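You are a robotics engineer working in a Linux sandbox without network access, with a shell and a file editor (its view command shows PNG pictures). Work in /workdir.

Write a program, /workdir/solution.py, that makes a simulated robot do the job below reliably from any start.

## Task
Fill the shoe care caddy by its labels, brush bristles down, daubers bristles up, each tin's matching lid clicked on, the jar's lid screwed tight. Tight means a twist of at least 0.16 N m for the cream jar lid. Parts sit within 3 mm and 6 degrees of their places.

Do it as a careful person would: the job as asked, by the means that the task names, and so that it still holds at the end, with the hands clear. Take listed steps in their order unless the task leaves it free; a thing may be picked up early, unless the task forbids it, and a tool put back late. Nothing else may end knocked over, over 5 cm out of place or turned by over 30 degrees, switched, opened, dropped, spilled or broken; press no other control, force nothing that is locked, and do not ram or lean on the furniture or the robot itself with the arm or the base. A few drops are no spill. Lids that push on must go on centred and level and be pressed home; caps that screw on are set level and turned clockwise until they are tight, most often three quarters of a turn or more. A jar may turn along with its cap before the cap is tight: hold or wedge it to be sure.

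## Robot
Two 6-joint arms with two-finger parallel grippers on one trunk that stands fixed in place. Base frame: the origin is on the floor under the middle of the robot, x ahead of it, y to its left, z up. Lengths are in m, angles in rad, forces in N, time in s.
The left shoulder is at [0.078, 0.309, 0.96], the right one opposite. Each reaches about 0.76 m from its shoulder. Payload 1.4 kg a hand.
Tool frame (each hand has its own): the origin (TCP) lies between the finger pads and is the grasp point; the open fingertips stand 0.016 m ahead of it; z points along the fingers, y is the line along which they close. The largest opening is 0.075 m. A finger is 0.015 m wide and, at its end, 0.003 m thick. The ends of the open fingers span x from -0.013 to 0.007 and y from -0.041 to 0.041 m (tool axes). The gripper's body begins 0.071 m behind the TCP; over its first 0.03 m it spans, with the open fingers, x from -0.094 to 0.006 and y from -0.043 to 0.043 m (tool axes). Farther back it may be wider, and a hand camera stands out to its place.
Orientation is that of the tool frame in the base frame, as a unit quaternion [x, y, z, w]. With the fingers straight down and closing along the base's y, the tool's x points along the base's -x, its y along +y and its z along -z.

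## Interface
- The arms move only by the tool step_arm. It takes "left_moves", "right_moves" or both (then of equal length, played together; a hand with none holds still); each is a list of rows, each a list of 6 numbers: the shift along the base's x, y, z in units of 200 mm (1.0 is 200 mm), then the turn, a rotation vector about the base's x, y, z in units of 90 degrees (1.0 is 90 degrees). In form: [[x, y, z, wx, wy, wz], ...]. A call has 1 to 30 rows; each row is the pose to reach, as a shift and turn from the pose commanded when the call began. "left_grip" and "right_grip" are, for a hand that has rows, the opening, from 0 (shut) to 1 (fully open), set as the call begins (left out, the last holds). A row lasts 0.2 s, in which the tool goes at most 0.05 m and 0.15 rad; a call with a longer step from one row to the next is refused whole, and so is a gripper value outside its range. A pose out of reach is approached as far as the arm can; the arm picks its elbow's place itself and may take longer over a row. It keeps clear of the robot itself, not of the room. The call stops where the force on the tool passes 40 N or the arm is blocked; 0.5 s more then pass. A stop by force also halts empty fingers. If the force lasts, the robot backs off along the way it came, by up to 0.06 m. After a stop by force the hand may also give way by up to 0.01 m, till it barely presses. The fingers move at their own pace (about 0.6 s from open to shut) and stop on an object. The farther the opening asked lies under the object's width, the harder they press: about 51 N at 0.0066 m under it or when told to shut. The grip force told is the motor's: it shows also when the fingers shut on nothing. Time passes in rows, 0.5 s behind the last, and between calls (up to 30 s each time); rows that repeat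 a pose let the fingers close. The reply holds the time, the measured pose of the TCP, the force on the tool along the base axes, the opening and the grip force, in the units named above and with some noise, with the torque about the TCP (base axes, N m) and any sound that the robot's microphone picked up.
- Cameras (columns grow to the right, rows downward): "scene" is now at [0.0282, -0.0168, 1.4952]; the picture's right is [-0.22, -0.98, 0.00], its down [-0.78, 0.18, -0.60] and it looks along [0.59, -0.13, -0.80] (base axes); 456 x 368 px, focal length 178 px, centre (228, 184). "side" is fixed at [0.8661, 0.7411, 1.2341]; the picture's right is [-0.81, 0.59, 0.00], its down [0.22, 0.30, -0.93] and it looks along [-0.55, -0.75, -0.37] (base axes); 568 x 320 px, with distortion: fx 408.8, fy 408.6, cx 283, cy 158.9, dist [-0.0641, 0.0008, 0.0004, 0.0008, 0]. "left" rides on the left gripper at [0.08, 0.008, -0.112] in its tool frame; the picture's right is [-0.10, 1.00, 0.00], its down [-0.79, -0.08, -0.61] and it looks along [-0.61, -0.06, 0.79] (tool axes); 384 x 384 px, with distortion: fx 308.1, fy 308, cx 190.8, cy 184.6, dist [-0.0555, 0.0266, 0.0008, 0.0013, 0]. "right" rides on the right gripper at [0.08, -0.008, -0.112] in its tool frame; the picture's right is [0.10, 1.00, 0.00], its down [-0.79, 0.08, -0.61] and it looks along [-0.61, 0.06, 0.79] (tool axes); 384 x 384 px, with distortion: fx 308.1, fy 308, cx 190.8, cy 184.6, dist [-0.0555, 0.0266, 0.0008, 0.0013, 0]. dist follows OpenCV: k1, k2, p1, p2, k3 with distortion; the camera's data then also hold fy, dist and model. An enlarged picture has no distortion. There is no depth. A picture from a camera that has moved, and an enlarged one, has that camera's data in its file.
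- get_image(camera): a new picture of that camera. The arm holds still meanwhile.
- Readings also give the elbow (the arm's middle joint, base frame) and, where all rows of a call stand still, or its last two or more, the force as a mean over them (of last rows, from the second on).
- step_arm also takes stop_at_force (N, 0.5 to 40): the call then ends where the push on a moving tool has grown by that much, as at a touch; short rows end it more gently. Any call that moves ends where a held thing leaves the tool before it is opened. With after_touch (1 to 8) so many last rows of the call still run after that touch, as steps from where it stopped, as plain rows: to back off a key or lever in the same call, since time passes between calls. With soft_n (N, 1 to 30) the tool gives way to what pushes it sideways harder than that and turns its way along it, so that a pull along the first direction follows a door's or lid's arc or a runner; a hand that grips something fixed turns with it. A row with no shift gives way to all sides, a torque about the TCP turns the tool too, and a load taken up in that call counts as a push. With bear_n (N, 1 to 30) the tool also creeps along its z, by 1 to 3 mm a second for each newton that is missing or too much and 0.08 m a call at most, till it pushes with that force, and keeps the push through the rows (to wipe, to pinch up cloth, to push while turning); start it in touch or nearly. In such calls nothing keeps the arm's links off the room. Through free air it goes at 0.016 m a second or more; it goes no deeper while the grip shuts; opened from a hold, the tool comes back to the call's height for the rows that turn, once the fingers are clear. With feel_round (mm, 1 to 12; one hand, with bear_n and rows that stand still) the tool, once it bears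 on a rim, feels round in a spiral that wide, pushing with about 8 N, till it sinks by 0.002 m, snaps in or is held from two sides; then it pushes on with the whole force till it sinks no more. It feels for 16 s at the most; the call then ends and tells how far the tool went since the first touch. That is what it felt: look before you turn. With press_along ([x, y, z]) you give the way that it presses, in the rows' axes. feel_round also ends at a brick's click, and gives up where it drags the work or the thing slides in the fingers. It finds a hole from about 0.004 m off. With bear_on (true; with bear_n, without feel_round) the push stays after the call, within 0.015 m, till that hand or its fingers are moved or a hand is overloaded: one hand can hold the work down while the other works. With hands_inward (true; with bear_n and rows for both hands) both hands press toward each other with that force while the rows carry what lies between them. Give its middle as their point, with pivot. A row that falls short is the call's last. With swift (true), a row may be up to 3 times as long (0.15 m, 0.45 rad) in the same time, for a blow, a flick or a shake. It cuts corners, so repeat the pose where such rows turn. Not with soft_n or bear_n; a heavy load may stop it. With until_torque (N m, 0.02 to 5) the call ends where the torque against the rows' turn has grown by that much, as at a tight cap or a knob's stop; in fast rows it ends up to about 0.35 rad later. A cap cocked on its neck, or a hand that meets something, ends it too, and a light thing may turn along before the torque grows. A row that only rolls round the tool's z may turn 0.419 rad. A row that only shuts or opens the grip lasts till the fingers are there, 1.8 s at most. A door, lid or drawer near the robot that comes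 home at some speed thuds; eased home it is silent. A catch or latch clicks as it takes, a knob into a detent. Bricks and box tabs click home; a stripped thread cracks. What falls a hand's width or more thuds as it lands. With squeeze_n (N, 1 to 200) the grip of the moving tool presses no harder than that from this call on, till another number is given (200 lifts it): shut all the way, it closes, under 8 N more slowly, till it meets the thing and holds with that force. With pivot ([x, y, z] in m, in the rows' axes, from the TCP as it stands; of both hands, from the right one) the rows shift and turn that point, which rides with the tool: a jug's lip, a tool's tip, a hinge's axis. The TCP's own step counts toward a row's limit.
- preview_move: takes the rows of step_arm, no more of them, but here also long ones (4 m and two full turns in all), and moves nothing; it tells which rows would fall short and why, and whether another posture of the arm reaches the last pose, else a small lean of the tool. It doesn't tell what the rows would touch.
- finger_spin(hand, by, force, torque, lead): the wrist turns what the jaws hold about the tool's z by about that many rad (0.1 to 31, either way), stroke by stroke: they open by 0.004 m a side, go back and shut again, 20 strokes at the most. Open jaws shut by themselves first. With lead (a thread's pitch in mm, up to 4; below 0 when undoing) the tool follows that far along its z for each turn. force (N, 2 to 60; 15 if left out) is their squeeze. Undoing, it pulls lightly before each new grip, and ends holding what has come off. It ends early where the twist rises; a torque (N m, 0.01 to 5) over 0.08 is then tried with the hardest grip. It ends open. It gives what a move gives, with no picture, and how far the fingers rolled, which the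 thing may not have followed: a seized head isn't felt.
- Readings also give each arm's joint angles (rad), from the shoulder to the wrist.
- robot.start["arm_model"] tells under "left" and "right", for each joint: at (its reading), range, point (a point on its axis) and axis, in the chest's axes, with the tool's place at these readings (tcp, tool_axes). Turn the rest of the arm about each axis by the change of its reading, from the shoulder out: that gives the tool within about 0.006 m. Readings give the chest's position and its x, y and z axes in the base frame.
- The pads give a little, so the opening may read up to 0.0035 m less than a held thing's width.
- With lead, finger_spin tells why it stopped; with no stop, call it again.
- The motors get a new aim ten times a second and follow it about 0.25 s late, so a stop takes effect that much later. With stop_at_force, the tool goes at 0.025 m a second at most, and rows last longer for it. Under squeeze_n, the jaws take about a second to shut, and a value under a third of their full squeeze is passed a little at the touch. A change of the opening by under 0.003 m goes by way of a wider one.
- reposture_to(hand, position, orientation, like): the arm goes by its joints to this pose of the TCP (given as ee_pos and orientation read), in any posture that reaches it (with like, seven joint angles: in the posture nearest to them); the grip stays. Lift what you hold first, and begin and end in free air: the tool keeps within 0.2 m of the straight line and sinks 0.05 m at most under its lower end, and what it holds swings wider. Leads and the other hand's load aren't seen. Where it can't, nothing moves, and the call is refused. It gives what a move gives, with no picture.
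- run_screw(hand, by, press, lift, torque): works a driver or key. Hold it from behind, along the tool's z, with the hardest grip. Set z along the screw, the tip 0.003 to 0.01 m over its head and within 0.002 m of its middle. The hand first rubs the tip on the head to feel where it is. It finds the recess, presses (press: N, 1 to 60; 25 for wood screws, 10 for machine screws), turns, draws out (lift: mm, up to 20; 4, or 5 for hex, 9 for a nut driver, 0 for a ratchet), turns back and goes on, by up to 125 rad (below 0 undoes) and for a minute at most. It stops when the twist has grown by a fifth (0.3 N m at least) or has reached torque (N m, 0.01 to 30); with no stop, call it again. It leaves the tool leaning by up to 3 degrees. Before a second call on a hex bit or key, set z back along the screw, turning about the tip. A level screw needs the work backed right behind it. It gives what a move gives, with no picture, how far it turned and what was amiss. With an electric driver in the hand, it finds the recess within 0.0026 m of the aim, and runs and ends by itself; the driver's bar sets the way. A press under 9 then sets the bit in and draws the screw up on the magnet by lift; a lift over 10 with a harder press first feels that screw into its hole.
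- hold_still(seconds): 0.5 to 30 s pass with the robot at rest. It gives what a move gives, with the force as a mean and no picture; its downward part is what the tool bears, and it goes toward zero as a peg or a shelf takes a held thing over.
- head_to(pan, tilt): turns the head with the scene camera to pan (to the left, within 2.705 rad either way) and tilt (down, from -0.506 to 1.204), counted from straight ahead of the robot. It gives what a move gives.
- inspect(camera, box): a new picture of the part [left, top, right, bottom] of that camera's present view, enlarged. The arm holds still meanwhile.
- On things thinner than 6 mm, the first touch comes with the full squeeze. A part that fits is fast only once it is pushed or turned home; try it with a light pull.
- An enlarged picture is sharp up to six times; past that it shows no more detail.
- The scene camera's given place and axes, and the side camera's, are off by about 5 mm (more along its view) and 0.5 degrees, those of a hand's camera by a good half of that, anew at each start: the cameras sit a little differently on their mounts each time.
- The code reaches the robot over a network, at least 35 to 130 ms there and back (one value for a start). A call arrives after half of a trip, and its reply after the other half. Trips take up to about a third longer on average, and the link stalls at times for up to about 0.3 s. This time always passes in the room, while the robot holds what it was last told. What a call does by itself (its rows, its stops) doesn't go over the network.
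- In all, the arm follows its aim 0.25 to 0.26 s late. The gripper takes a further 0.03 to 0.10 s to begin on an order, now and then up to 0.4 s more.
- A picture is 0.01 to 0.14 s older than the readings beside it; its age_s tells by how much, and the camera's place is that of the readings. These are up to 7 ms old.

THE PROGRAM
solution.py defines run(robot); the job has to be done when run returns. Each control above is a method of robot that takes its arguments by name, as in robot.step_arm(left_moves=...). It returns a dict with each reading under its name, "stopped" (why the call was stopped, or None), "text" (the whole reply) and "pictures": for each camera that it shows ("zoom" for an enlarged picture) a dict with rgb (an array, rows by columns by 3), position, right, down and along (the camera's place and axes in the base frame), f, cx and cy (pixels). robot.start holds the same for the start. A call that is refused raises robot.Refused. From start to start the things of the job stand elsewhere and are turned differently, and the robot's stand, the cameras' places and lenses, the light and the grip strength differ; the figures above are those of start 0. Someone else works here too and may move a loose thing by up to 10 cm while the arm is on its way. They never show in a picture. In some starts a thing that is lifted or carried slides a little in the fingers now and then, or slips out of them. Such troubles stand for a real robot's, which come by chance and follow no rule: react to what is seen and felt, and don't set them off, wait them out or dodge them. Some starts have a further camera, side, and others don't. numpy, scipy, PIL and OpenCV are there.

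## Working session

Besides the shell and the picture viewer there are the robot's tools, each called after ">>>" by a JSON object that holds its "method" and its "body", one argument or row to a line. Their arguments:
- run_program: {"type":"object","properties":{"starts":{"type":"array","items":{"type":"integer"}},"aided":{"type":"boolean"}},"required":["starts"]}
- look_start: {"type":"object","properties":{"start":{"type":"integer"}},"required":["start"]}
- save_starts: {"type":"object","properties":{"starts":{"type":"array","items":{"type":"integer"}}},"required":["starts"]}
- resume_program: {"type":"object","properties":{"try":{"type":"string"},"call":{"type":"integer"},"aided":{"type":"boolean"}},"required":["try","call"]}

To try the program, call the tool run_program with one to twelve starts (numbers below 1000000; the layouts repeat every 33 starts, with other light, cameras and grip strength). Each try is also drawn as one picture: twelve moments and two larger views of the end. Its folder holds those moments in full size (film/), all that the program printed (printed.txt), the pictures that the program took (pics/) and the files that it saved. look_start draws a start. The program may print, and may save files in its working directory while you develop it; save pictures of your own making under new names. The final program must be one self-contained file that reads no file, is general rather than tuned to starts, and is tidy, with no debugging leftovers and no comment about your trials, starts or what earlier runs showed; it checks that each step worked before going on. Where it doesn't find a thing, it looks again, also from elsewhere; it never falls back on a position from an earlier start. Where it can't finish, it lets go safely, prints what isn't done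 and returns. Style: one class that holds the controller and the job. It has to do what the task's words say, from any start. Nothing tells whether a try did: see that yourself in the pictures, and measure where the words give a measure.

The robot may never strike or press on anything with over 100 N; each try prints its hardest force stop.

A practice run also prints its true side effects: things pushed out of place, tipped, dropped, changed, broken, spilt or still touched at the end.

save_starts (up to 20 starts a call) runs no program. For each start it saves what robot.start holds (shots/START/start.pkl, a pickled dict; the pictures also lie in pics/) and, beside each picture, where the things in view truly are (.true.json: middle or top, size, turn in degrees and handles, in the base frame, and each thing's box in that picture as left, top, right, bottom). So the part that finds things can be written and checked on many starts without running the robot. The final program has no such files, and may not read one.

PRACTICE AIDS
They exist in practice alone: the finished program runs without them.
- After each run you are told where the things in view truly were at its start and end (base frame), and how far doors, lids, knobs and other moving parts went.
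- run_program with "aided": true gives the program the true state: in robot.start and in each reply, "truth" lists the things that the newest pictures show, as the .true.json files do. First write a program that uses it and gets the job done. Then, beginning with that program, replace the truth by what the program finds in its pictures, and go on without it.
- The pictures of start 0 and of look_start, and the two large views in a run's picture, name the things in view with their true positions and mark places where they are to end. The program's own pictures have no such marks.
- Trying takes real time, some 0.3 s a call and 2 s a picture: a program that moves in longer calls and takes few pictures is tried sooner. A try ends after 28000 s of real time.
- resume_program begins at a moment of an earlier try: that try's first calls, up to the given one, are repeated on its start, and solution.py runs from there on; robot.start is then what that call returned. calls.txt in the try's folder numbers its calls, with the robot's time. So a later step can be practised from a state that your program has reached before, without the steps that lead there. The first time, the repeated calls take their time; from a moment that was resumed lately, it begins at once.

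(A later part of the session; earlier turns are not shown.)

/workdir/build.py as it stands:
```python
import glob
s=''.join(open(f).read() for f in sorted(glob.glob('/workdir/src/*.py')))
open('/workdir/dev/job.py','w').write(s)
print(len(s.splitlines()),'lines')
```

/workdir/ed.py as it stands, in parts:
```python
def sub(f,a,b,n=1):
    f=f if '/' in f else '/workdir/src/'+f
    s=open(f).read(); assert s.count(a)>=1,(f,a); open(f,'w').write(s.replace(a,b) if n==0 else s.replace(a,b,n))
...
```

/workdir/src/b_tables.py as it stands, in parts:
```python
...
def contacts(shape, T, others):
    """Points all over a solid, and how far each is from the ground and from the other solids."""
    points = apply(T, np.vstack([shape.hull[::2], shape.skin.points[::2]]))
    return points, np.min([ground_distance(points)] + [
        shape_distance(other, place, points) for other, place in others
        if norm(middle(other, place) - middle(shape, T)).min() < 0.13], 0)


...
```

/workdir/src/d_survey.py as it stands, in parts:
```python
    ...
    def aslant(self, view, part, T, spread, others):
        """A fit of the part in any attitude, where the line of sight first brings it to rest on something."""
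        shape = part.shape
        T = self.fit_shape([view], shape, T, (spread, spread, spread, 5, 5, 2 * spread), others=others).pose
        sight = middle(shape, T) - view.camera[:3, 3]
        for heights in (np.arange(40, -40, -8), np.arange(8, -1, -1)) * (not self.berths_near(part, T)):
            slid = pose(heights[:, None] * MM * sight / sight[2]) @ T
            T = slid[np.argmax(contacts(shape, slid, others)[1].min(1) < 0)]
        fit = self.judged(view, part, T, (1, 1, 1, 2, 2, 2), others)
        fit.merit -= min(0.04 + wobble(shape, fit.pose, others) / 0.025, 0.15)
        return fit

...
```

```bash
cd /workdir && cat src/f_plan.py
```

```text
    # ------------------------------------------------------------ planning

    def clearance(self, arm, q, opening, without=(), load=None):
        """The least room round the arm at each row of motor angles; load is (shape, pose in the tool)."""
        opening = np.broadcast_to(opening, len(q))
        if len(q) > 2000:
            return np.concatenate([self.clearance(arm, q[k:k + 2000], opening[k:k + 2000], without, load)
                                   for k in range(0, len(q), 2000)])
        _, elbow, wrist, _, tool = self.links_at(arm, q)
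        spread = opening[:, None, None] / 2 * Y
        fingers = FINGER_BALLS[:, :3] + spread
        groups = [(tool, fingers, FINGER_BALLS), (tool, fingers * (1, -1, 1), FINGER_BALLS),
                  (tool, BODY_BALLS[:, :3], BODY_BALLS), (wrist, WRIST_BALLS[:, :3], WRIST_BALLS),
                  (elbow, FOREARM_BALLS[:, :3], FOREARM_BALLS)]
        if load:
            skin = apply(load[1], load[0].hull[::len(load[0].hull) // 60 + 1])
            groups.append((tool, skin, np.zeros((len(skin), 4))))
        centres = np.concatenate([apply(T, points) for T, points, _ in groups], 1)
        radii = np.concatenate([balls[:, 3] for _, _, balls in groups])
        low, high = (centres - radii[:, None]).min(1) - 0.02, (centres + radii[:, None]).max(1) + 0.02
        room = np.minimum((box_distance(apply(inv(self.base), centres), TRUNK) - radii).min(1), 0.02)
        for box in np.vstack([GROUND, KEEP_OUT]):
            near = (room > -GRAZE) & (low < box[1::2]).all(1) & (high > box[::2]).all(1)
            room[near] = np.minimum(room[near], (box_distance(centres[near], [box]) - radii).min(1))
        for shape, T in self.solids(*without):
            hull = apply(T, shape.hull)
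            near = (room > -GRAZE) & (low < hull.max(0)).all(1) & (high > hull.min(0)).all(1)
            margin = radii + 0.005 * (middle(shape, T)[2] - hull[:, 2].min() > 3 * shape.half.min())
            room[near] = np.minimum(room[near], (shape_distance(shape, T, centres[near]) - margin).min(1))
        return room

    @staticmethod
    def backed(tool, shape, T):
        """Tool poses drawn back from a grasp, within the fingers' plane, till the tips clear the solid."""
        closing, up = tool[..., :3, 1], way_up(tool)
        way = unit(up - (up * closing).sum(-1, keepdims=True) * closing - tool[..., :3, 2])
        top = (apply(T, shape.hull[::3]) * way[..., None, :]).sum(-1).max(-1)
        nip = (apply(tool, NIP[None])[..., 0, :] * way).sum(-1)
        return pose(way * np.clip(top - nip + 0.016, 0.035, 0.06)[..., None]) @ tool

    def grasp_costs(self, arm, part, grasps, poses, gape, lift, wanted=True):
        """What each grasp costs at each of the part's poses; infinite where it collides or is out of reach."""
        tools = poses[..., None, :, :] @ grasps.tools
        index = np.nonzero((tools[..., 2, 2] < 0.1) & (abs(tools[..., 2, 1]) < 0.45) & wanted)
        tool = tools[index]
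        opening = np.minimum(grasps.widths[index[-1]] + np.broadcast_to(gape, len(poses))[index[0]], FULL_OPENING)
        q = self.motors_for(arm, tool)
        room, spare = np.full(len(q), 0.02), joint_room(q)
        shut = grasps.widths[index[-1]] - 0.005
        for stage, width in ((tool, opening), (tool, shut), (pose(lift * way_up(tool)) @ tool, opening),
                             (self.backed(tool, part.shape, poses[index[:-1]]), opening)):
            alive = np.nonzero((room > -GRAZE) & (spare > -0.015))[0]
            there = q[alive] if stage is tool else self.motors_for(arm, stage[alive])
            spare[alive] = np.minimum(spare[alive], joint_room(there))
            there, alive = there[spare[alive] > -0.015], alive[spare[alive] > -0.015]
            room[alive] = np.minimum(room[alive], self.clearance(arm, there, width[alive], (part, part.on)))
        cost = (0.5 * (1 + tool[:, 2, 2]) + 3 * abs(tool[:, 2, 1]) + 0.04 * q[:, 5] ** 2
                + 0.3 * (q[:, 4] - np.pi / 2) ** 2 + 6 * np.maximum(q[:, 0] - 0.9, 0)
                + 0.8 * np.exp(-np.maximum(room, -GRAZE) / 0.0015) + 0.8 * np.exp(-np.maximum(spare, 0) / 0.07)
                + 200 * np.maximum(-spare, 0) + 0.8 * np.exp((np.cos(q[:, 2] - 0.24) - 0.976) / 0.08))
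        costs = np.full(tools.shape[:-2], np.inf)
        costs[index] = np.where((room > -GRAZE) & (spare > -0.015), cost, np.inf)
        return costs

    def home_costs(self, arm, part, grasps):
        """Grasp costs at the part's seats; a cap's hold for a whole stroke, with the wrist over the fingertips."""
        lever = abs(grasps.tools[:, 2, 0] + 0.24) * (part.kind == 'cap')
        costs = self.grasp_costs(arm, part, grasps, self.seats(part), 0.006, part.depth + 0.016, lever < 0.5)
        if part.kind == 'cap':
            costs = np.max([np.roll(costs, k, 0) for k in range(round(STROKE / (15 * DEG)) + 1)], 0)
        return costs + 12 * lever ** 2

    @staticmethod
    def seat_of(part):
        """Where the part belongs: in its slot, or on the part that it closes."""
        return part.seat if part.on is None else part.on.seat @ pose((part.on.shape.height - part.depth) * Z)

    def seats(self, part):
        """The poses in which the part may go to its place; the brush may lean, which lengthens the arm's reach."""
        leans, _ = leanings((4, 7, 10) if part.kind == 'brush' else (), X, 5 * MM)
        return (self.seat_of(part) @ symmetries(part.shape)[:, None] @ leans).reshape(-1, 4, 4)

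    def seated(self, part, leeway=1.0):
        """Whether the part lies at its place."""
        if part.pose is None:
            return False
        miss = gap(self.seat_of(part) @ symmetries(part.shape), part.pose)
        yaw = 0 if part.shape.round else abs(miss[:, 5]).min()
        worst = max(norm(miss[0, :2]) / 0.0035, abs(miss[0, 2]) / 0.0028, max(slope(part.pose), yaw) / (5 * DEG))
        return bool(worst < leeway)

    def rest_stations(self, part, lying=False):
        """Free places where the part can be put down for a new grasp: upright, and if asked on its side too."""
        shape, stations = part.shape, self.berths(part)[:2 * (part.kind == 'dauber')]
        upright, on_side, _ = (turns[::2] for turns in resting_turns(shape))
        for spots, turns in ((REST_SPOTS, upright[:len(upright) * (not stations)]), (REST_SPOTS[:6], on_side[:99 * lying])):
            poses = (pose(spots)[:, None] @ turns).reshape(-1, 4, 4)
            hull = apply(poses, shape.hull)
            poses = raised(poses, -hull[..., 2].min(1, initial=1.0))
            stations += list(poses[box_distance(apply(poses, shape.hull), FIXTURES).min(1) > 3 * MM])
        return np.array([T for T in stations if all(shape_distance(other, place, apply(T, shape.hull)).min() > 0.012
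                                                    for other, place in self.solids(part))]).reshape(-1, 4, 4)

    @staticmethod
    def drops(part, stations, level=False):
        """Poses in which the part may be let go at each station, level or a little tipped; and their costs."""
        tips, angles = leanings(() if level or part.kind == 'dauber' else (10, 18) if part.on else (12,), Y, 0)
        poses = np.concatenate([stations @ tip for tip in tips], 1)
        return raised(poses, -apply(poses, part.shape.hull)[..., 2].min(-1)), np.repeat(3 * angles, stations.shape[1])

    def plan(self, part):
        """The first move of the cheapest way to bring the part home, directly or by putting it down on the way."""
        same, seats, grasps = symmetries(part.shape), self.seats(part), part.grasps
        homes = np.array([self.home_costs(arm, part, grasps) for arm in self.arms])
        home = homes.min(1) + part.penalty
        if part.on is not None and self.seated(part, 2) and (part.kind == 'cap' or part.failures % 2):
            a, g = np.unravel_index(np.argmin(home + grasps.costs), home.shape)
            seat = seats[homes[a, :, g].argmin()]
            return self.move(part, home[a, g], a, g, seat, np.eye(4), 0.012, seat, True)

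        axis, height = X, 0.7 * part.shape.height
        if part.kind == 'block':
            axis, height = np.eye(3)[abs(part.pose[2, :3]).argmax()], part.shape.height / 2
        leans, angles = leanings(ASKEW.get(part.kind, ()), axis, height)
        starts, angles = (part.pose @ same[:, None] @ leans).reshape(-1, 4, 4), np.tile(angles, len(same))
        gapes = 0.016 + 0.025 * angles
        takes = np.array([self.grasp_costs(arm, part, grasps, starts, gapes, part.lift) for arm in self.arms])
        takes += 4 * angles[:, None]
        take = takes.min(1) + grasps.costs + part.penalty

        def first_move(onward, goal, is_home):
            a, s, g = np.unravel_index(np.argmin(take[:, None] + onward), onward.shape)
            k = takes[a, :, g].argmin()
            return self.move(part, take[a, g] + onward[a, s, g], a, g, part.pose @ same[k // len(leans)],
                             leans[k % len(leans)], gapes[k], goal(a, s, g), is_home)

        best = first_move(homes, lambda a, s, g: seats[s], True)
        if best and best.cost < 2.2 or not (np.isfinite(take).any() and np.isfinite(home).any()):
            return best
        for lying, relays in ((False, 1), (True, 1), (True, 3)):
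            stations = self.rest_stations(part, lying)[:, None] @ same[::1 + 2 * lying * part.shape.round]
            if not len(stations):
                continue
            drops, tipping = self.drops(part, stations, lying)
            spare = (np.arange(len(grasps.costs)) % 2 == 0) & (grasps.costs < 0.25) & (relays > 1)
            drop, again = (np.array([self.grasp_costs(arm, part, grasps, poses, 0.014, part.lift, np.isfinite(c) | spare)
                                     for arm, c in zip(self.arms, costs)])
                           for poses, costs in ((drops, take), (stations, home)))
            drop += tipping[:, None]
            onward = home
            for _ in range(relays + 1):
                via = drop.min(2) + (again.min(2) + grasps.costs + onward[:, None]).min((0, 2))[:, None] + 1.0
                onward = np.minimum(home, via.min(1))
            relay = first_move(via, lambda a, s, g: drops[s, drop[a, s, :, g].argmin()], False)
            best = min(filter(None, (best, relay)), key=lambda move: move.cost, default=None)
            if best and best.cost < take.min() + home.min() + 6:
                break
        return best

    def move(self, part, cost, a, g, start, lean, gape, goal, home):
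        """One carrying of a part: by which arm and grasp, from where and how far askew, to where."""
        if np.isfinite(cost):
            width = part.grasps.widths[g]
            return Record(part=part, cost=cost, arm=self.arms[a], index=a, grasp=part.grasps.tools[g], width=width,
                          opening=min(width + gape, FULL_OPENING), start=start, lean=lean, goal=goal, home=home)

    def lifted(self, arm, q, height):
        """Motor angles with the tool at least this high, drawn in or out as far as the arm's reach asks."""
        tool = self.tool_at(arm, q)
        rise = height - tool[2, 3]
        if rise < 0.004:
            return q
        outward = unit((tool[:3, 3] - (self.base @ arm.stand)[:3, 3]) * (1, 1, 0))
        shifts = rise * (Z + np.array([0, -0.25, 0.25, -0.5, 0.5, -1, 1])[:, None] * outward)
        options = self.motors_for(arm, pose(shifts) @ tool)
        options = options[joint_room(options) > 0]
        return options[0] if len(options) else np.clip(q - [0, rise / 0.4, 0, 0, 0, 0], JOINT_LOW, JOINT_HIGH)

    def ways(self, arm, goal):
        """Waypoints of ever higher ways to the goal: straight across, tucked in, and round by random poses."""
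        yield [arm.q, goal]
        for height in (0.06, 0.075, 0.09, 0.11, 0.135, 0.17, 0.21):
            up, down = ([q, self.lifted(arm, q, min(height, self.tool_at(arm, q)[2, 3] + 0.04)), self.lifted(arm, q, height)]
                        for q in (arm.q, goal))
            yield up + down[::-1]
            for tucked, turned in ((up[-1], down[-1]), (down[-1], up[-1])):
                yield [*up, np.r_[turned[0], tucked[1:]], *down[::-1]]
            tools = self.tool_at(arm, up[-1] + self.random.uniform(0.25, 0.75, (40, 1)) * (down[-1] - up[-1]))
            tools[:, 2, 3] = height
            scatter = np.array([0.07, 0.03, 0, 0.1, 0.3, 0.5]) * np.linspace(0.4, 1.2, 40)[:, None]
            vias = self.motors_for(arm, moved(tools, self.random.normal(size=(40, 6)) * scatter))
            for via in vias[joint_room(vias) > 0][:20 if arm.held or height > 0.15 else 0]:
                yield [*up, via, *down[::-1]]

    def route(self, arm, goal, opening, without=()):
        """A clear path of motor angles to the goal, as low as may be and over the table; None if there is none."""
        load = (arm.held.shape, arm.hold) if arm.held else None
        without = (*without, arm.held)
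        best = (-np.inf, None)
        for way in self.ways(arm, goal):
            legs = [np.linspace(a, b, int(max(abs(b - a) / [0.05, 0.05, 0.06, 0.08, 0.08, 0.11])) + 2)[1:]
                    for a, b in zip(way, way[1:]) if (a != b).any()]
            path = np.vstack([arm.q, *legs])
            fine = np.insert(path, np.arange(1, len(path)), (path[1:] + path[:-1]) / 2, axis=0)
            room = self.clearance(arm, fine, opening, without, load)
            places = self.tool_at(arm, fine)[:, :3, 3]
            if load:
                room = np.minimum(room, 0.2 * (places[:, 0] - TABLE[0] + 0.02))
            gone = np.r_[0, np.cumsum(norm(np.diff(places, axis=0)))]
            needed = np.minimum(0.014, np.minimum(room[0] + 0.2 * gone, room[-1] + 0.2 * (gone[-1] - gone)) - MM)
            spare = (room - needed).min()
            if spare > best[0] and room.min() > min(room[0], room[-1], 0.005) - 0.003:
                best = (spare, legs)
            if spare >= 0:
                break
        return best[1]

    def travel(self, arm, goal, opening=None, without=()):
        """Moves the arm to motor angles by a clear route, after parking the other one."""
        for other in self.arms:
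            if other is not arm and norm(other.q - PARKED) > 0.15:
                self.follow(other, PARKED)
        return self.follow(arm, goal, opening, without)

    def follow(self, arm, goal, opening=None, without=()):
        if goal is arm.q or not joint_room(goal) > -0.03:
            return goal is arm.q
        legs = self.route(arm, goal, max(opening or 0, arm.opening), without)
        if legs is None:
            return False
        options = {} if opening is None else {f'{arm.name}_grip': min(opening / FULL_OPENING, 1.0)}
        if len(legs) > 1 and not self.glide(arm, np.vstack([[*leg, leg[-1]] for leg in legs[:-1]]), rest=0, **options):
            return False
        return self.glide(arm, np.linspace(arm.q, goal, len(legs[-1]) + 1)[1:], rest=2, **options)
```

```bash
cd /workdir && cat src/g_job.py
```

```text
    # ------------------------------------------------------------ handling

    def face(self, arm, spot, height, pitch=0, roll=0):
        """Brings the hand to some height, with its camera on the spot or as near to that as the arm reaches."""
        stand = (self.base @ arm.stand)[:3, 3]
        heading = np.arctan2(spot[1] - stand[1], spot[0] - stand[0])
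        turn = spin(Z, heading + roll * DEG) @ spin(Y, pitch * DEG) @ FINGERS_DOWN
        sight = turn[:3, :3] @ (Z - 0.4 * X)
        aims = np.linspace(spot, stand * (1, 1, 0), 30)
        options = self.motors_for(arm, pose(aims + sight * height / sight[2]) @ turn)
        options = options[joint_room(options) > 0.1]
        options = options[self.clearance(arm, options, FULL_OPENING) > 0.018]
        return len(options) > 0 and self.travel(arm, options[0], FULL_OPENING)

    def calibrate_arm(self, arm):
        """Shows the caddy and the board to the hand camera, to learn the arm's errors and the camera's mount."""
        mounted = False
        for x, y, height, pitch, roll in ((-30, 50, 170, 0, 0), (-30, 50, 130, -10, 45), (-30, 50, 130, 10, -45),
                                          (-30, 50, 100, -25, 0), (-60, 200, 170, -10, 0), (70, 380, 130, -10, 0),
                                          (-110, 380, 130, 0, 0), (-110, 380, 110, 20, -50)):
            if self.face(arm, np.array([x, y * arm.side, 0]) * MM, height * MM, pitch, roll):
                view = self.hand_view(arm)
                mounted = mounted or self.fit_mount(arm, [view]).support > 0.2
                self.calibrate(arm, view)

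    def look(self, arm):
        """A picture through the hand camera that also refines the arm's calibration."""
        if arm.held:
            arm.held.pose = self.tool_at(arm) @ arm.hold
        view = self.hand_view(arm)
        self.calibrate(arm, view)
        return view

    def withdraw(self, arm, part):
        self.glide(arm, self.straight(arm, self.backed(self.tool_at(arm), part.shape, part.pose), 0.008))

    def found_as_planned(self, move):
        """Looks at the part from close by; tells whether it lies as the move expects."""
        part = move.part
        view, others = self.look(move.arm), self.solids(part)
        fit = self.located(view, part, move.start, 4, others)
        unmoved = self.judged(view, part, move.start, (2, 2, 1.5, 1, 1, 1.5), others)
        if not alike(fit.pose, move.start, 0.012, 12 * DEG) and unmoved.merit > fit.merit - 0.25:
            fit = unmoved
        confirmed = fit.support > 0.5 and alike(fit.pose, move.start, 0.006, 8 * DEG)
        if fit.merit < 1.0 - 0.2 * part.doubts and not confirmed:
            part.pose = None
            part.doubts += 1
            return False
        part.pose = fit.pose
        return alike(fit.pose, move.start, 0.015, 14 * DEG)

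    def pick(self, move):
        """Grasps the part from just above it; tells whether the hand holds it."""
        arm, part = move.arm, move.part
        nip = part.pose @ move.lean @ move.grasp @ pose(NIP)
        to_plan = gap(part.pose, move.start) * (0, 0, 0, 1, 1, 1)
        tools = moved(nip, np.linspace(0, 1, 4)[:, None] * to_plan * min(1, 5 * DEG / (norm(to_plan) + 1e-9))) @ pose(-NIP)
        tool = tools[np.argmax(np.minimum(joint_room(self.motors_for(arm, tools)), 0.05))]
        if not self.reaches(arm, tool):
            return False
        self.settle(arm, self.backed(tool, part.shape, part.pose) @ pose(NIP), (3, 8, 4, 4))
        self.glide(arm, self.straight(arm, raised(tool, 2 * MM)))
        if self.settle(arm, tool @ pose(NIP), (1.2, 1.2, 1.5, 1.5)) < 3:
            self.grip(arm, 0, rows=6)
            if move.width - 0.013 < arm.opening < move.width + 0.004:
                hold = inv(self.tool_at(arm)) @ part.pose
                across = Y - hold[1, 2] * hold[:3, 2] if part.shape.round else hold[:3, :3] @ move.grasp[:3, 1]
                centre = middle(part.shape, hold)
                arm.held = part
                arm.hold = arm.taken = pose(centre * (1, 0, 1), np.cross(across, Y)) @ pose(-centre) @ hold
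                return True
            self.grip(arm, move.opening)
        self.withdraw(arm, part)
        return False

    def holding(self, arm):
        """Tells whether the fingers still hold their part, and notes it as lost if they do not."""
        if arm.held:
            self.call('hold_still', seconds=0.6)
            if arm.opening < 2 * arm.held.shape.half.min() - 0.014:
                arm.held.pose, arm.held = None, None
        return arm.held is not None

    def look_at_hold(self, arm):
        """Measures how the part lies in the fingers: as it was taken, unless the picture shows that it slid."""
        part = arm.held
        view = self.look(arm)
        tool = view.hand.tool
        pitch = 0.25 if part.shape.height < 0.02 else 1.2
        fit, slid = (self.fit_shape([view], part.shape, tool @ arm.taken, sigma, tool @ pose(NIP), self.solids(part))
                     for sigma in ((1.5, 1, 1.5, 0.4, pitch, 1), (6, 1, 6, 0.6, 7, 1.5)))
        if slid.support > fit.support + 0.08:
            fit, arm.taken = slid, inv(tool) @ slid.pose
        arm.hold, part.pose = inv(tool) @ fit.pose, fit.pose
        return fit

    def as_held(self, arm, goal):
        """The goal for the held part, turned about its axis as the part is now."""
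        return turned_like(arm.held.shape, goal, self.tool_at(arm) @ arm.hold)

    def height_over(self, arm, goal):
        return (self.tool_at(arm) @ arm.hold)[2, 3] - goal[2, 3]

    def rise(self, arm, height):
        tool = self.tool_at(arm)
        self.glide(arm, self.straight(arm, pose(height * way_up(tool)) @ tool), rest=1)

    def lower(self, arm, goal):
        """Lowers the held part in steps till it rests on something; tells how far above the goal that is."""
        height = self.height_over(arm, goal)
        while True:
            aim = height - 9 * MM if height > 12 * MM else -6 * MM
            self.glide(arm, self.straight(arm, raised(self.as_held(arm, goal), aim) @ inv(arm.hold), 0.005), free=False)
            before, height = height, self.height_over(arm, goal)
            if aim < 0 or height > before - 3 * MM:
                return height

    def enter(self, arm, mouth):
        """Lines the held part up by sight over the mouth of a hole and swings it in by the shoulder alone."""
        swing = self.base[:3, :3] @ jacobian(arm.side, arm.q, arm.hold)[:3, 1]
        along = swing / swing[2]
        tolerance = (0.45, 2.8, 1.5, 20 if arm.held.shape.round else 0.025 / arm.held.shape.half[0])
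        for _ in range(4):
            hover = pose(4.5 * MM * along) @ self.as_held(arm, mouth)
            self.settle(arm, hover, tolerance, arm.hold, along)
            if not self.holding(arm):
                return False
            self.look_at_hold(arm)
            if self.settle(arm, hover, tolerance, arm.hold, along, tries=0) < 1.6:
                break
        if self.settle(arm, hover, tolerance, arm.hold, along) > 5:
            return False
        stroke = np.eye(6)[1] * (self.height_over(arm, mouth) + 6 * MM) / -swing[2]
        self.glide(arm, arm.q + np.linspace(0, 1, 4)[1:, None] * stroke, free=False)
        if self.height_over(arm, mouth) > -1.5 * MM:
            self.step(arm, [[0] * 6] * 3, bear_n=9, feel_round=4, press_along=[0, 0, -1])
            self.reset_aim(arm)
        return self.height_over(arm, mouth) < -1.5 * MM

    def put(self, arm, goals, costs, first, depth):
        """Sets the held part down at one of the goals, so deep in a hole; costs(grasps) rates them for a grasp."""
        goal, offsets, shunned = first, [0, 1.8, -1.8, 0, 3.4, -3.4], np.zeros(len(goals))
        for _ in range(6):
            rated = costs(Record(tools=inv(arm.hold)[None], widths=np.array([arm.opening])))[:, 0] + shunned
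            if not np.isfinite(rated).any():
                break
            if goal is None or rated[goal] > rated.min() + 1.5:
                goal = rated.argmin()
            above = self.motors_for(arm, raised(goals[goal], depth + 0.016) @ inv(arm.hold))
            arrived = self.travel(arm, above)
            shunned[goal] += 2 * (not arrived)
            if not self.holding(arm):
                break
            before = arm.hold
            self.look_at_hold(arm)
            if not arrived or norm(gap(before, arm.hold) / np.repeat([5 * MM, 5 * DEG], 3)) > 1:
                continue
            if not depth:
                self.settle(arm, raised(goals[goal], 0.006), (2, 3, 1.5, 3), arm.hold)
            sight = unit((arm.held.pose[:3, 3] - (self.tool_at(arm) @ arm.mount)[:3, 3]) * (1, 1, 0))
            if not depth or self.enter(arm, pose(offsets.pop(0) * MM * sight + depth * Z) @ goals[goal]):
                short = self.lower(arm, goals[goal])
                if self.holding(arm) and (short < max(0.4 * depth, depth - 0.013) or not depth):
                    return goals[goal]
            if 'snap' in self.sounds and self.holding(arm):
                return goals[goal]
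            if not self.holding(arm):
                break
            self.rise(arm, depth + 0.012 - self.height_over(arm, goals[goal]))
        return None

    def put_down(self, arm, goals, tipping=0.0):
        """Sets the held part down for a new grasp, at the best of these poses."""
        part = arm.held
        return self.put(arm, goals, lambda grasps: self.grasp_costs(arm, part, grasps, goals, 0.01, part.lift)
                        + np.reshape(tipping, (-1, 1)), None, 0.025 if part.kind == 'dauber' else 0.0)

    def release(self, arm):
        """Takes the load off the arm, opens the fingers as far as there is room and draws them clear of the part."""
        part = arm.held
        self.run_rows(arm, [arm.q] * 2)
        openings = arm.opening + np.array([0.015, 0.011, 0.007])
        room = self.clearance(arm, np.tile(arm.q, (3, 1)), openings, (part, part.on))
        part.pose, arm.held = self.tool_at(arm) @ arm.hold, None
        self.grip(arm, openings[np.argmax(room > 0)] if room.max() > 0 else openings[-1])
        self.withdraw(arm, part)

    def press(self, arm, seat, force, turns=(0,)):
        """Bears down on the held lid, centred and level, while it turns clockwise through these angles."""
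        return self.bear(arm, raised(seat, self.height_over(arm, seat)) @ spin(Z, -np.array(turns)), force)

    def click_on(self, arm, seat):
        """Presses the held lid home; tells whether it has clicked."""
        for force in (10, 16, 22, 28):
            self.press(arm, self.as_held(arm, seat), force)
            if 'snap' in self.sounds and force > 10:
                return True
        return False

    def regrip(self, arm, seat):
        """Lets go of the cap, turns the hand back to where a stroke begins, and grasps the cap again."""
        self.run_rows(arm, [arm.q] * 2)
        width, start = arm.opening, raised(seat, self.height_over(arm, seat))
        self.grip(arm, width + 0.022)
        self.glide(arm, self.motors_for(arm, start @ spin(Z, np.linspace(-STROKE, 0, 21)[1:]) @ inv(arm.hold)))
        self.settle(arm, start, (0.6, 0.8, 0.8, 4), arm.hold)
        self.grip(arm, 0, rows=6)
        return abs(arm.opening - width) < 0.003

    def screw_on(self, arm, seat):
        """Turns the held cap in strokes, pressing the jar fast in its pocket; tells whether the twist shows it tight."""
        force, most, twists = 8.0, 1.5 * JAR_PRESS, []
        for stroke in range(7):
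            if stroke:
                if not self.regrip(arm, seat):
                    return False
                force = min(JAR_PRESS, most)
                self.press(arm, seat, 0.45 * force)
                self.press(arm, seat, 0.8 * force)
            for turns in np.linspace(0, STROKE, 31)[1:].reshape(-1, 3):
                if not self.press(arm, seat, force, turns):
                    most = max(0.9 * force, 0.8 * JAR_PRESS)
                    force = min(force, most)
                    continue
                twists.append(arm.moment[2])
                if stroke and len(twists) > 2 and np.median(twists[-3:]) - arm.drag > TIGHT_TWIST:
                    return True
                if stroke:
                    force = np.clip(force + 0.6 * (JAR_PRESS - arm.force[2]), 20, most)
            if not stroke and twists:
                arm.drag = min(arm.drag, np.median(twists))
        return False

    # ------------------------------------------------------------ the job

    def park(self):
        """Takes both hands aside; high over the table while it is not known where every part lies."""
        for arm in self.arms:
            if norm(arm.q - PARKED) > 0.15:
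                if any(part.pose is None for part in self.parts):
                    self.follow(arm, self.lifted(arm, arm.q, 0.12))
                self.follow(arm, PARKED)

    def next_move(self):
        """The next move: for the first part that is free to go and easy to move, else for the easiest."""
        moves = []
        for part in sorted(self.parts, key=lambda part: part.failures // 2):
            if part.done or part.pose is None or part.moves >= 10 or not (part.on is None or part.on.done):
                continue
            body = apply(self.seat_of(part), part.shape.skin.points)
            if all(shape_distance(shape, T, body).min() > -2 * MM for shape, T in self.solids(part, part.on)):
                move = self.plan(part)
                if move and (move.cost < 4 or part.kind == 'block'):
                    return move
                moves += [move] if move else []
        return min(moves, key=lambda move: move.cost, default=None)

    def carry(self, move):
        """Takes the held part to the move's goal, and closes the tin or jar with it; tells whether that worked."""
        arm, part, goal = move.arm, move.part, move.goal
        self.sounds = ''
        if move.start is not goal:
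            self.rise(arm, part.lift)
            if not move.home:
                return self.put_down(arm, goal[None]) is not None
            seats = self.seats(part)
            goal = self.put(arm, seats, lambda grasps: self.home_costs(arm, part, grasps),
                            norm(gap(seats, goal)).argmin(), part.depth)
            if goal is None:
                return False
        if part.on is None:
            return True
        closed = (self.click_on if part.kind == 'lid' else self.screw_on)(arm, goal)
        self.release(arm)
        return closed

    def set_aside(self, arm, start):
        """Sets the held part down at a free place, or where it came from, or else right below the hand."""
        part = arm.held
        goals, tipping = self.drops(part, self.rest_stations(part)[:, None] @ symmetries(part.shape))
        if len(goals) and self.put_down(arm, goals.reshape(-1, 4, 4), np.tile(tipping, len(goals))) is not None:
            return
        if self.holding(arm) and self.put_down(arm, start[None]) is None and self.holding(arm):
            self.lower_here(arm)

    def lower_here(self, arm):
        here = self.tool_at(arm) @ arm.hold
        self.lower(arm, raised(here, TABLE[5] - apply(here, arm.held.shape.hull)[:, 2].min()))

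    def perform(self, move):
        """Makes one move, checks by sight where it has left the part, and shuns the grasp if it has failed."""
        arm, part = move.arm, move.part
        part.moves += 1
        self.reset_aim(arm)
        tool = move.start @ move.lean @ move.grasp
        worked = self.travel(arm, self.motors_for(arm, self.backed(tool, part.shape, move.start)), move.opening)
        if worked and not self.found_as_planned(move):
            return
        if worked and self.pick(move):
            start = part.pose
            worked = self.carry(move)
            if not worked and self.holding(arm):
                self.set_aside(arm, start)
            if self.holding(arm):
                self.release(arm)
            part.placed = worked and move.home
            if part.kind == 'lid' and 'snap' in self.sounds:
                part.placed, part.pose = True, self.seat_of(part)
            elif part.pose is not None:
                fit = self.located(self.look(arm), part, part.pose, 3, self.solids(part))
                part.pose = fit.pose if fit.merit > 0.6 else None
            self.take_stock(part)
            worked = part.done if move.home else worked
        else:
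            worked = False
        if not worked:
            part.failures += 1
            part.penalty[move.index] += 0.7 * (norm(gap(part.grasps.tools, move.grasp)[:, 3:]) < 12 * DEG)

    def free_hands(self):
        """Brings the arms to rest after a move has broken off, and sets down what they hold."""
        for arm in self.arms:
            self.reset_aim(arm)
            if self.holding(arm):
                self.lower_here(arm)
                self.release(arm)

    def get_ready(self):
        """Finds the caddy and the parts and calibrates the arms; tells whether the caddy is there."""
        for arm in self.arms:
            self.glide(arm, np.linspace(arm.q, PARKED, 16)[1:])
        if not self.find_caddy():
            return False
        self.survey()
        for arm in self.arms:
            self.calibrate_arm(arm)
        return True

    def stow_all(self):
        """Makes one move after another, with a survey after each, and searches for parts that are missing."""
        while True:
            move = self.next_move()
            if move:
                self.perform(move)
            elif self.searches < 3 and any(part.pose is None for part in self.parts):
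                self.searches += 1
                self.search()
                continue
            else:
                return
            self.survey()

    def work(self):
        """Does the whole job, takes it up anew where a call is refused, and prints what is not done."""
        ready = False
        for attempt in range(5):
            try:
                if attempt:
                    self.free_hands()
                if ready:
                    self.survey()
                ready = ready or self.get_ready()
                if ready:
                    self.stow_all()
                    self.park()
                    break
            except (self.robot.Refused, ValueError, IndexError) as error:
                print(f'A step broke off: {error}')
        left = [part.name for part in self.parts if not part.done]
        print(f'Not done: {", ".join(left)}.' if left else 'The caddy is filled and all lids are on.')


def run(robot):
    CaddyJob(robot).work()
```

```bash
cd /workdir && cat dev/t5.py dev/debug.py rs.sh lg.sh && cat dev/t37.py && ls dev/over
```

```text
from dbg import *
import os
os.chdir('/workdir/dev')
S=[int(a) for a in sys.argv[1:]] or sorted(int(f.split('/')[-1][:-4]) for f in glob.glob('over/*.pkl'))
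def one(s):
    v=pickle.load(open(f'over/{s}.pkl','rb')); v.image=v.image.astype(np.float32); J=job(s); T=things(s); t0=time.time(); found=[]; sg=J.sightings
    def rec(*a): r=sg(*a); found.extend(r); return r
    J.sightings=rec; J.find_parts(v,J.parts); line=''; errs=[]; low=[]; false=[]
    for p in J.parts:
        t=T[NAMES[p.name]]; c=np.array(t['centre'])-caddy_xy(s)
        F=[f for f in found if f.part is p]
        bad=[f.merit for f in F if norm(middle(p.shape,f.pose)-c)>.02]
        if p.pose is None: line+=f' MISSING {p.name}({max([f.merit for f in F]+[0]):.2f})'; continue
        m=[f.merit for f in F if f.pose is p.pose]; m=m[0] if m else -1
        e=(middle(p.shape,p.pose)-c)*1000; dt=slope(p.pose)/DEG-t['tilt']; errs.append([*e,dt])
        low.append((round(m,2),s,p.name)); false.append((round(max(bad+[0]),2),round(m,2),s,p.name))
        if norm(e)>4 or abs(dt)>7: line+=f' {p.name} e={e.round()} dt={dt:.0f} m={m:.2f};'
    if line or len(S)<5: print(s,'%.1fs'%(time.time()-t0),np.median(np.abs(errs),0),line,flush=True)
    return low,false,overlay(J,v,1.3) if len(S)<5 else None
import multiprocessing as mp
with mp.Pool(2) as P: R=P.map(one,S)
f=lambda L:[' '.join(map(str,x)) for x in L]
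print('lowest',f(sorted(sum([r[0] for r in R],[]))[:10])); print('false',f(sorted(sum([r[1] for r in R],[]))[::-1][:10]))
if len(S)<5: sheet([r[2] for r in R],1)
"""Development wrapper: logs to files, keeps pictures with overlays, checkpoints for resume_program."""
from dbg import *
import os, traceback
def f6(g): return '[%s | %s]'%(' '.join('%.1f'%(v/MM) for v in g[:3]),' '.join('%.1f'%(v/DEG) for v in g[3:]))
def where(T): return '(%s t%.1f)'%(' '.join('%.1f'%(v/MM) for v in T[:3,3]),slope(T)/DEG)
class Debug(CaddyJob):
    def __init__(self,robot):
        super().__init__(robot); self.n=0; self.nv=0; self.fresh(robot)
    def fresh(self,robot):
        self.robot=robot; self.t0=time.time(); self.start_no=int(os.getcwd().split('start')[-1].split('_')[0]) if 'start' in os.getcwd() else getattr(self,'start_no',0)
        os.makedirs('views',exist_ok=True)
    def log(self,*a):
        with open('log.txt','a') as f: print('%4d %6.1f'%(self.n,self.reply.get('clock',0) or 0),*a,file=f)
    def save(self,name=None):
        d={k:v for k,v in vars(self).items() if k!='robot'}; d['reply']={k:v for k,v in self.reply.items() if k!='pictures'}
        pickle.dump(d,open('state%d.pkl'%self.n,'wb')); self.log('CHECKPOINT',self.n,name or '')
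    @classmethod
    def load(cls,robot,run,n):
        J=cls.__new__(cls); vars(J).update(pickle.load(open(glob.glob(f'/workdir/runs/{run}/state{n}.pkl')[0],'rb'))); J.fresh(robot)
        new=all_parts(); J.searches=getattr(J,'searches',0)
        for p in J.parts:
            if not hasattr(p,'placed'): p.placed=p.done
        for a in J.arms:
            if not hasattr(a,'sag'): a.sag=SAG.copy()
            if not hasattr(a,'kick'): a.kick=np.tile(KICK_THRESHOLD,(2,1)); a.lead=np.tile(FRICTION_LEAD,(2,1))
        for p,q in zip(J.parts,new):
            for k,v in vars(q).items():
                if k in ('shape','grasps','seat','depth') or not hasattr(p,k): setattr(p,k,v)
        return J
    def call(self,control,**kw):
        last=self.reply
        r=super().call(control,**kw); self.n+=1
        if 'clock' not in r: r['clock']=last.get('clock')
        odd=[k for k in r if not k.startswith(('left_','right_','chest','head')) and k not in ('clock','stopped','text','pictures','truth','taken') and 'joints allow' not in k and 'of its own' not in k and 'so far' not in k]
        if getattr(self,'verbose',0): self.log('TEXT',control,[k+':'+str(r[k])[:150] for k in r if 'joints allow' in k or 'of its own' in k],[a.q/DEG for a in self.arms][self.verbose-1])
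        if r.get('stopped') or odd: self.log('  CALL',control,{k:v for k,v in kw.items() if 'moves' not in k},'STOP',r.get('stopped'),{k:r[k] for k in odd})
        if r.get('truth'): self.truth={**getattr(self,'truth',{}),**{t['name']:t for t in (r['truth']['things'] if isinstance(r['truth'],dict) else r['truth'])}}
        return r
    def true_middle(self,p):
        t=getattr(self,'truth',{}).get(NAMES[p.name])
        return None if t is None else (np.array(t['centre'])-caddy_xy(self.start_no),t['tilt'],t['yaw'])
    def truth_gap(self,p):
        t=self.true_middle(p)
        return '' if t is None or p.pose is None else 'true %s t%s y%s est-true %s'%((t[0]/MM).round(),t[1],t[2],((middle(p.shape,p.pose)-t[0])/MM).round(1))
    def keep(self,view,tag=''):
        self.nv+=1; v=Record(**{**vars(view),'image':np.clip(view.image,0,255).round().astype(np.uint8)})
        pickle.dump(dict(view=v,tag=tag,n=self.n,poses={p.name:p.pose for p in self.parts},truth=getattr(self,'truth',None),held=[a.held and a.held.name for a in self.arms]),open('views/%03d.pkl'%self.nv,'wb'))
        return self.nv
    def calibrate(self,arm,view):
        before=self.tool_at(arm); fit=super().calibrate(arm,view)
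        self.log(' cal',arm.name,'v%d'%self.keep(view),'sup %.2f n %d'%(fit.support,fit.count),'jump',f6(gap(before,self.tool_at(arm))),'sd',f6(np.sqrt(np.diag(fit.covariance))))
        return fit
    def settle(self,arm,goal,*a,**k):
        n=self.n; ok=super().settle(arm,goal,*a,**k)
        hold=a[1] if len(a)>1 else pose(NIP)
        if self.n>n or k.get('tries')==0: self.log(' settle %.1f'%ok,'in',self.n-n,'miss',f6(gap(goal,self.tool_at(arm)@hold)))
        return ok
    def follow(self,arm,goal,*a,**k):
        ok=super().follow(arm,goal,*a,**k)
        self.log(' follow',arm.name,ok,'dq',((arm.q-goal)/DEG).round(1)); return ok
    def located(self,view,part,T,sigma,others=()):
        fit=super().located(view,part,T,sigma,others)
        if view.hand: self.log(' located',part.name,'merit %.2f sup %.2f n %d'%(fit.merit,fit.support,fit.count),f6(gap(T,fit.pose)),where(fit.pose))
        return fit
    def look_at_hold(self,arm,*a,**k):
        h=arm.hold; fit=super().look_at_hold(arm,*a,**k)
        self.log(' hold',arm.held.name,'sup %.2f n %d'%(fit.support,fit.count),'change',f6(gap(h,arm.hold)),where(arm.held.pose),self.truth_gap(arm.held)); return fit
    def grip(self,arm,opening,*a,**k):
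        super().grip(arm,opening,*a,**k); self.log(' grip %.1f -> %.1f'%(opening/MM,arm.opening/MM),self.reply[arm.name+'_grip_force'])
    def plan(self,part):
        t=time.time(); m=super().plan(part); self.log('PLAN',part.name,descr(self,part,m),'%.1fs'%(time.time()-t)); return m
    def lower(self,arm,goal,*a,**k):
        h=super().lower(arm,goal,*a,**k); self.log(' lower stopped %.1f above'%(h/MM),where(self.tool_at(arm)@arm.hold),'F',arm.force,arm.moment); return h
    def photos(self,arm,p,tag):
        c=middle(p.shape,p.pose); stand=(self.base@arm.stand)[:3,3]; head=np.arctan2(c[1]-stand[1],c[0]-stand[0])
        for roll,pitch,d in ((0,-37,.14),(0,0,.12),(80,10,.12),(-80,10,.12),(0,25,.12),(-70,-15,.13)):
            R=spin(Z,head+roll*DEG)@spin(Y,pitch*DEG)@FINGERS_DOWN
            cam=R@arm.mount; sight=unit(cam[:3,2]-.22*cam[:3,1])
            for dd in (d+.06,d+.09,d+.12):
                tool=pose(c-sight*dd-cam[:3,3])@R; q=self.motors_for(arm,tool)
                if joint_room(q)>.03 and self.clearance(arm,q[None],FULL_OPENING)[0]>.012: break
            else: continue
            if not self.travel(arm,q,FULL_OPENING): continue
            self.call('hold_still',seconds=1.0)
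            v=self.look(arm); z=self.hand_view(arm,apply(pose(c),np.array([[a,b,e] for a in(-1,1) for b in(-1,1) for e in(-1,1)])*max(p.shape.half.max(),p.shape.height/2)*.9))
            z.camera=v.camera; self.log('photo',tag,self.keep(z,'photo '+tag))
    def kick(self,arm,step):
        q=arm.q; ok=super().kick(arm,step)
        with open('kicks.txt','a') as f: print(self.n,arm.name[0],' '.join('J%d %.2f/%.2f'%(j+1,step[j]/DEG,(arm.q-q)[j]/DEG) for j in range(6) if step[j] or abs(arm.q-q)[j]>.08*DEG),'sag',arm.sag[1:4]/DEG,file=f)
        return ok
    def enter(self,arm,mouth):
        ok=super().enter(arm,mouth); self.log(' enter',ok,f6(gap(mouth,self.tool_at(arm)@arm.hold)),'F',arm.force); return ok
    def overview(self):
        v=super().overview(); self.lastover=self.keep(v,'overview'); return v
    def find_parts(self,view,wanted):
        t=time.time(); old={p.name:p.pose for p in wanted}; found=[]; sg=self.sightings
        def rec(*a): r=sg(*a); found.extend(r); return r
        self.sightings=rec; super().find_parts(view,wanted); del self.sightings
        for p in wanted:
            m=[f.merit for f in found if f.pose is p.pose]; tm=self.true_middle(p)
            e=None if p.pose is None or tm is None else (middle(p.shape,p.pose)-tm[0])/MM
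            bad=p.pose is None or (e is not None and (norm(e)>3.5 or abs(slope(p.pose)/DEG-tm[1])>6))
            self.log(' FOUND!' if bad else ' found','v%d'%self.nv,p.name,'none (%.2f)'%max([f.merit for f in found if f.part is p]+[0]) if p.pose is None else 'm %.2f %s'%(m[0],where(p.pose)),self.truth_gap(p))
    def perform(self,move):
        p=move.part; self.save('MOVE %s %s'%(p.name,descr(self,p,move))); f=p.failures; n=self.n
        super().perform(move)
        self.log('RESULT',p.name,descr(self,p,move),'DONE' if p.done else 'FAILED' if p.failures>f else 'lost' if p.pose is None else 'moved','calls',self.n-n,'' if p.pose is None else where(p.pose),self.truth_gap(p))
    def pick(self,move):
        ok=super().pick(move); self.log(' pick',ok); return ok
    def holding(self,arm):
        p=arm.held; ok=super().holding(arm)
        if p and not ok: self.log(' DROPPED',p.name,where(self.tool_at(arm)))
        return ok
    def press(self,arm,seat,force,turns=(0,)):
        ok=super().press(arm,seat,force,turns)
        self.log(' press ask %.0f a%.0f'%(force,turns[-1]/DEG),'F',arm.force,'Mz',arm.moment[2],f6(gap(seat@spin(Z,-turns[-1]),self.tool_at(arm)@arm.hold))); return ok
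    def screw_on(self,arm,seat):
        def rel():
            self.call('inspect',camera='scene',box=[0,0,456,368]); T=getattr(self,'truth',None)
            return T and T['shoe cream jar']['yaw']-T['cream jar lid']['yaw']
        a=rel(); ok=super().screw_on(arm,seat); b=rel()
        self.log('SCREW',ok,'drag',arm.drag,'rel',a is not None and (b-a-200)%360+200); return ok
    def free_hands(self):
        self.log('CRASH recover',getattr(self,'trace','')); super().free_hands()
    def stow_all(self):
        try: super().stow_all()
        except Exception: self.trace=traceback.format_exc(); raise
    def go(self):
        try: self.work()
        except Exception: self.log('CRASH',traceback.format_exc()); print('CRASH')
        self.log('END real %.0f s'%(time.time()-self.t0),'cpu %.0f'%time.process_time(),'undone',[p.name for p in self.parts if not p.done])
class Dropper(Debug):
    """Lets chosen parts fall in mid-carry, to try the recovery."""
    def choose(self,names):
        self.rng=np.random.default_rng(self.start_no+1000); self.to_drop=set(names); return self
    def follow(self,arm,goal,opening=None,without=()):
        p=arm.held
        if p and p.name in self.to_drop and joint_room(goal)>-.03:
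            legs=self.route(arm,goal,arm.opening,without)
            if legs is not None and sum(map(len,legs))>5:
                self.to_drop.discard(p.name); path=np.vstack(legs); k=int(self.rng.integers(2,len(path)-1))
                self.glide(arm,path[:k],rest=0)
                self.glide(arm,path[k:k+3],rest=0,**{arm.name+'_grip':min(1,(arm.opening+.008)/FULL_OPENING)})
                self.log('FORCED drop',p.name,where(self.tool_at(arm)@arm.hold))
                self.grip(arm,0,rows=6); return False
        return super().follow(arm,goal,opening,without)
#!/bin/bash
for n in "$@"; do for d in $(ls -d runs/${n}*); do echo "== $d"; grep -E -e 'RESULT.*(FAILED|lost)' -e 'FOUND!' -e DROPPED -e CRASH -e Error -e SCREW -e 'END real' -e 'STOP [^N]' -e 'heard' -e 'out of reach' $d/log.txt | grep -v "'snap'" | cut -c1-190; done; done
#!/bin/bash
# lg.sh RUN from to
awk -v a=${2:-0} -v b=${3:-99999} '$1>=a && $1<=b' runs/$1*/log.txt | grep -v -e 'STOP None {.hardest' -e follow -e CHECKP ${4:+-e "$4"} | sed -E 's/ sd \[.*//; s/^ *([0-9]+) +[0-9.]+ +/\1 /' | cut -c1-165
from dbg import *
# t37.py run:view ... -> crops of the caddy region with the estimated outlines
ims=[]
for a in sys.argv[1:]:
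    r,k=a.split(':'); d=pickle.load(open(glob.glob(f'/workdir/runs/{r}/views/{int(k):03d}.pkl')[0],'rb')); v=d['view']
    px=CaddyJob.project(v,np.array([[-110,260,0],[200,260,80],[200,-220,80],[-110,-220,0]])*MM)
    x0,y0=np.maximum(px.min(0),0).astype(int); x1,y1=px.max(0).astype(int)
    im=np.ascontiguousarray(v.image[y0:y1,x0:x1]); im=cv2.resize(im,(620,int(620*im.shape[0]/im.shape[1])),interpolation=cv2.INTER_CUBIC)
    cv2.putText(im,a,(5,18),0,.6,(255,0,0),2); ims.append(im)
sheet(ims,3)
0.pkl
13.pkl
18.pkl
19.pkl
2.pkl
21.pkl
22.pkl
3.pkl
33.pkl
34.pkl
36.pkl
37.pkl
39.pkl
4.pkl
40.pkl
41.pkl
42.pkl
44.pkl
46.pkl
47.pkl
5.pkl
51.pkl
52.pkl
61.pkl
7.pkl
8.pkl
```

```bash
cd /workdir && cat dev/dbg.py && cat ed.py 2>/dev/null; python - <<'E'
from ed import *
sub('d_survey.py',"T = slid[np.argmax(contacts(shape, slid, others)[1].min(1) < 0)]","T = slid[np.argmax(np.r_[contacts(shape, slid[:-1], others)[1].min(1) < 0, True])]",1)
E
sed -i "s/J=job(s); T=things(s);/J=job(s); J.scene=Record(first=None); v=J.compared(v); T=things(s);/" dev/t5.py && python build.py && cd dev && (time timeout 570 python t5.py 0 13 18 19 2 21) 2>&1 | tail -20
```

```text
import sys; sys.path.insert(0,'/workdir/dev')
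from job import *
import pickle, glob, json, time
from PIL import Image
np.set_printoptions(precision=2,suppress=True,linewidth=170)
def blank():
    J=CaddyJob.__new__(CaddyJob); J.random=np.random.default_rng(0); return J
def campose(p): return frame(p['position'],p['right'],p['down'],p['along'])
def dots(im,uv,sc,col=(0,255,255),r=1.0):
    for u in (uv+.5)*sc-.5:
        if abs(u).max()<5000: cv2.circle(im,(int(u[0]*16),int(u[1]*16)),int(16*r),col,-1,cv2.LINE_AA,4)
def draw(v,P,sc=2,col=(0,255,255)):
    im=cv2.resize(np.clip(v.image,0,255).astype(np.uint8),None,fx=sc,fy=sc,interpolation=cv2.INTER_CUBIC)
    if len(P): dots(im,CaddyJob.project(v,P),sc,col)
    return im
def sheet(ims,cols,out='/workdir/v.png',sc=1):
    h=max(i.shape[0] for i in ims); w=max(i.shape[1] for i in ims); M=np.zeros((h*((len(ims)+cols-1)//cols),w*min(cols,len(ims)),3),np.uint8)
    for k,i in enumerate(ims): M[k//cols*h:k//cols*h+i.shape[0],k%cols*w:k%cols*w+i.shape[1]]=i
    if sc!=1: M=cv2.resize(M,None,fx=sc,fy=sc,interpolation=cv2.INTER_AREA)
    Image.fromarray(M).save(out)
def mount0(g):
    al=np.array([-.609,-.0597*g,.791]); ri=np.array([-.0975*g,.9952,0]); return frame([.0802,.008*g,-.1116],ri,np.cross(al,ri),al)
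def things(s):
    T={}
    for f in glob.glob(f'/workdir/shots/{s%33}/pics/*.true.json'):
        for t in json.load(open(f))['things']: T[t['name']]=t
    return T
NAMES={'black tin':'black wax tin','brown tin':'brown wax tin','red tin':'red wax tin','black lid':'black wax lid','brown lid':'brown wax lid','red lid':'red wax lid','cream jar':'shoe cream jar','jar lid':'cream jar lid','brush':'horsehair brush','suede block':'suede block','black dauber':'black dauber','white dauber':'white dauber'}
CAD={0:(535,-200),10:(385,-50),16:(485,-100),19:(385,-50),28:(385,-50)}
def caddy_xy(s):
    s%=33
    return np.array([*CAD[s],761])/1000 if s in CAD else np.array([*things(s)['shoe care caddy']['centre'][:2],.761])
def job(s=0):
    return CaddyJob(Record(start=pickle.load(open(f'/workdir/shots/{s%33}/start.pkl','rb'))))
def overlay(J,v,sc=1.5,parts=None):
    P=[np.zeros((0,3))]
    for p in parts or J.parts:
        if p.pose is not None:
            E=outline(p.shape,p.pose,v.camera[:3,3]); P.append(E.points[J.visible(v,E.points,[(p.shape,p.pose)])])
    return draw(v,np.vstack(P),sc)
def seed_truth(J,s,T=None,parts=None):
    T=T or things(s)
    for p in parts or J.parts:
        t=T[NAMES[p.name]]; c=np.array(t['centre'])-caddy_xy(s); sh=p.shape
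        if t['tilt']>60:
            R=spin(X,-np.pi/2) if p.kind=='jar' else spin(Z,(t['yaw']+90)*DEG)@spin(Y,np.pi/2)@spin(Z,np.pi/2)
            p.pose=pose(c)@R@pose(-sh.height/2*Z); continue
        P=pose(c,t['yaw']*DEG*Z)@pose(-sh.height/2*Z)
        if t['tilt']>3:
            over=np.maximum(BOARD[0:4:2]-c[:2],c[:2]-BOARD[1:4:2]); k=over.argmax(); way=np.sign(c[k])*(X,Y)[k]
            if over.min()>-.008: way=unit(np.sign(c)*[1,1,0])
            P=pose(c,np.cross(Z,way)*t['tilt']*DEG)@pose(-c)@P
        p.pose=P
def descr(J,p,m):
    if m is None: return 'NONE'
    g=m.grasp; pitch=np.degrees(np.arctan2(-g[2,0],-g[2,2]))
    return f"{m.arm.name[0]}{'H' if m.home else 'r'}{m.cost:.1f}@{pitch:.0f}"+(f"L{norm(gap(np.eye(4),m.lean)[3:])/DEG:.0f}" if norm(gap(np.eye(4),m.lean)[3:])>.01 else '')+(f"l{slope(m.goal)/DEG:.0f}" if m.home and slope(m.goal)>.01 else '')+('' if m.home else f"({m.goal[0,3]*1000:.0f},{m.goal[1,3]*1000:.0f},t{slope(m.goal)/DEG:.0f})")
def sub(f,a,b,n=1):
    f=f if '/' in f else '/workdir/src/'+f
    s=open(f).read(); assert s.count(a)>=1,(f,a); open(f,'w').write(s.replace(a,b) if n==0 else s.replace(a,b,n))
def cut(f,a,b,new):
    """replace from the start of a up to (not including) b"""
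    f=f if '/' in f else '/workdir/src/'+f
    s=open(f).read(); i=s.index(a); j=s.index(b,i) if b else len(s); open(f,'w').write(s[:i]+new+s[j:])
1922 lines
19 56.5s [0.25 0.29 0.6  0.48]  suede block e=[-31.   8.  43.] dt=1 m=1.14; jar lid e=[-2. -2.  4.] dt=1 m=1.52;
lowest ['0.95 13 red tin', '1.02 21 black tin', '1.06 18 cream jar', '1.14 19 suede block', '1.18 0 brown tin', '1.18 2 black tin', '1.18 13 black dauber', '1.19 13 brown tin', '1.2 19 brown tin', '1.21 2 cream jar']
false ['1.27 1.72 13 black lid', '1.23 1.71 0 black lid', '1.23 1.63 19 black lid', '1.23 1.52 19 jar lid', '1.21 1.73 21 red lid', '1.21 1.73 18 black lid', '1.2 1.78 19 red lid', '1.19 1.75 18 brown lid', '1.16 1.68 21 brush', '1.15 1.4 18 black tin']

real	2m14.430s
user	3m56.950s
sys	0m0.776s
```

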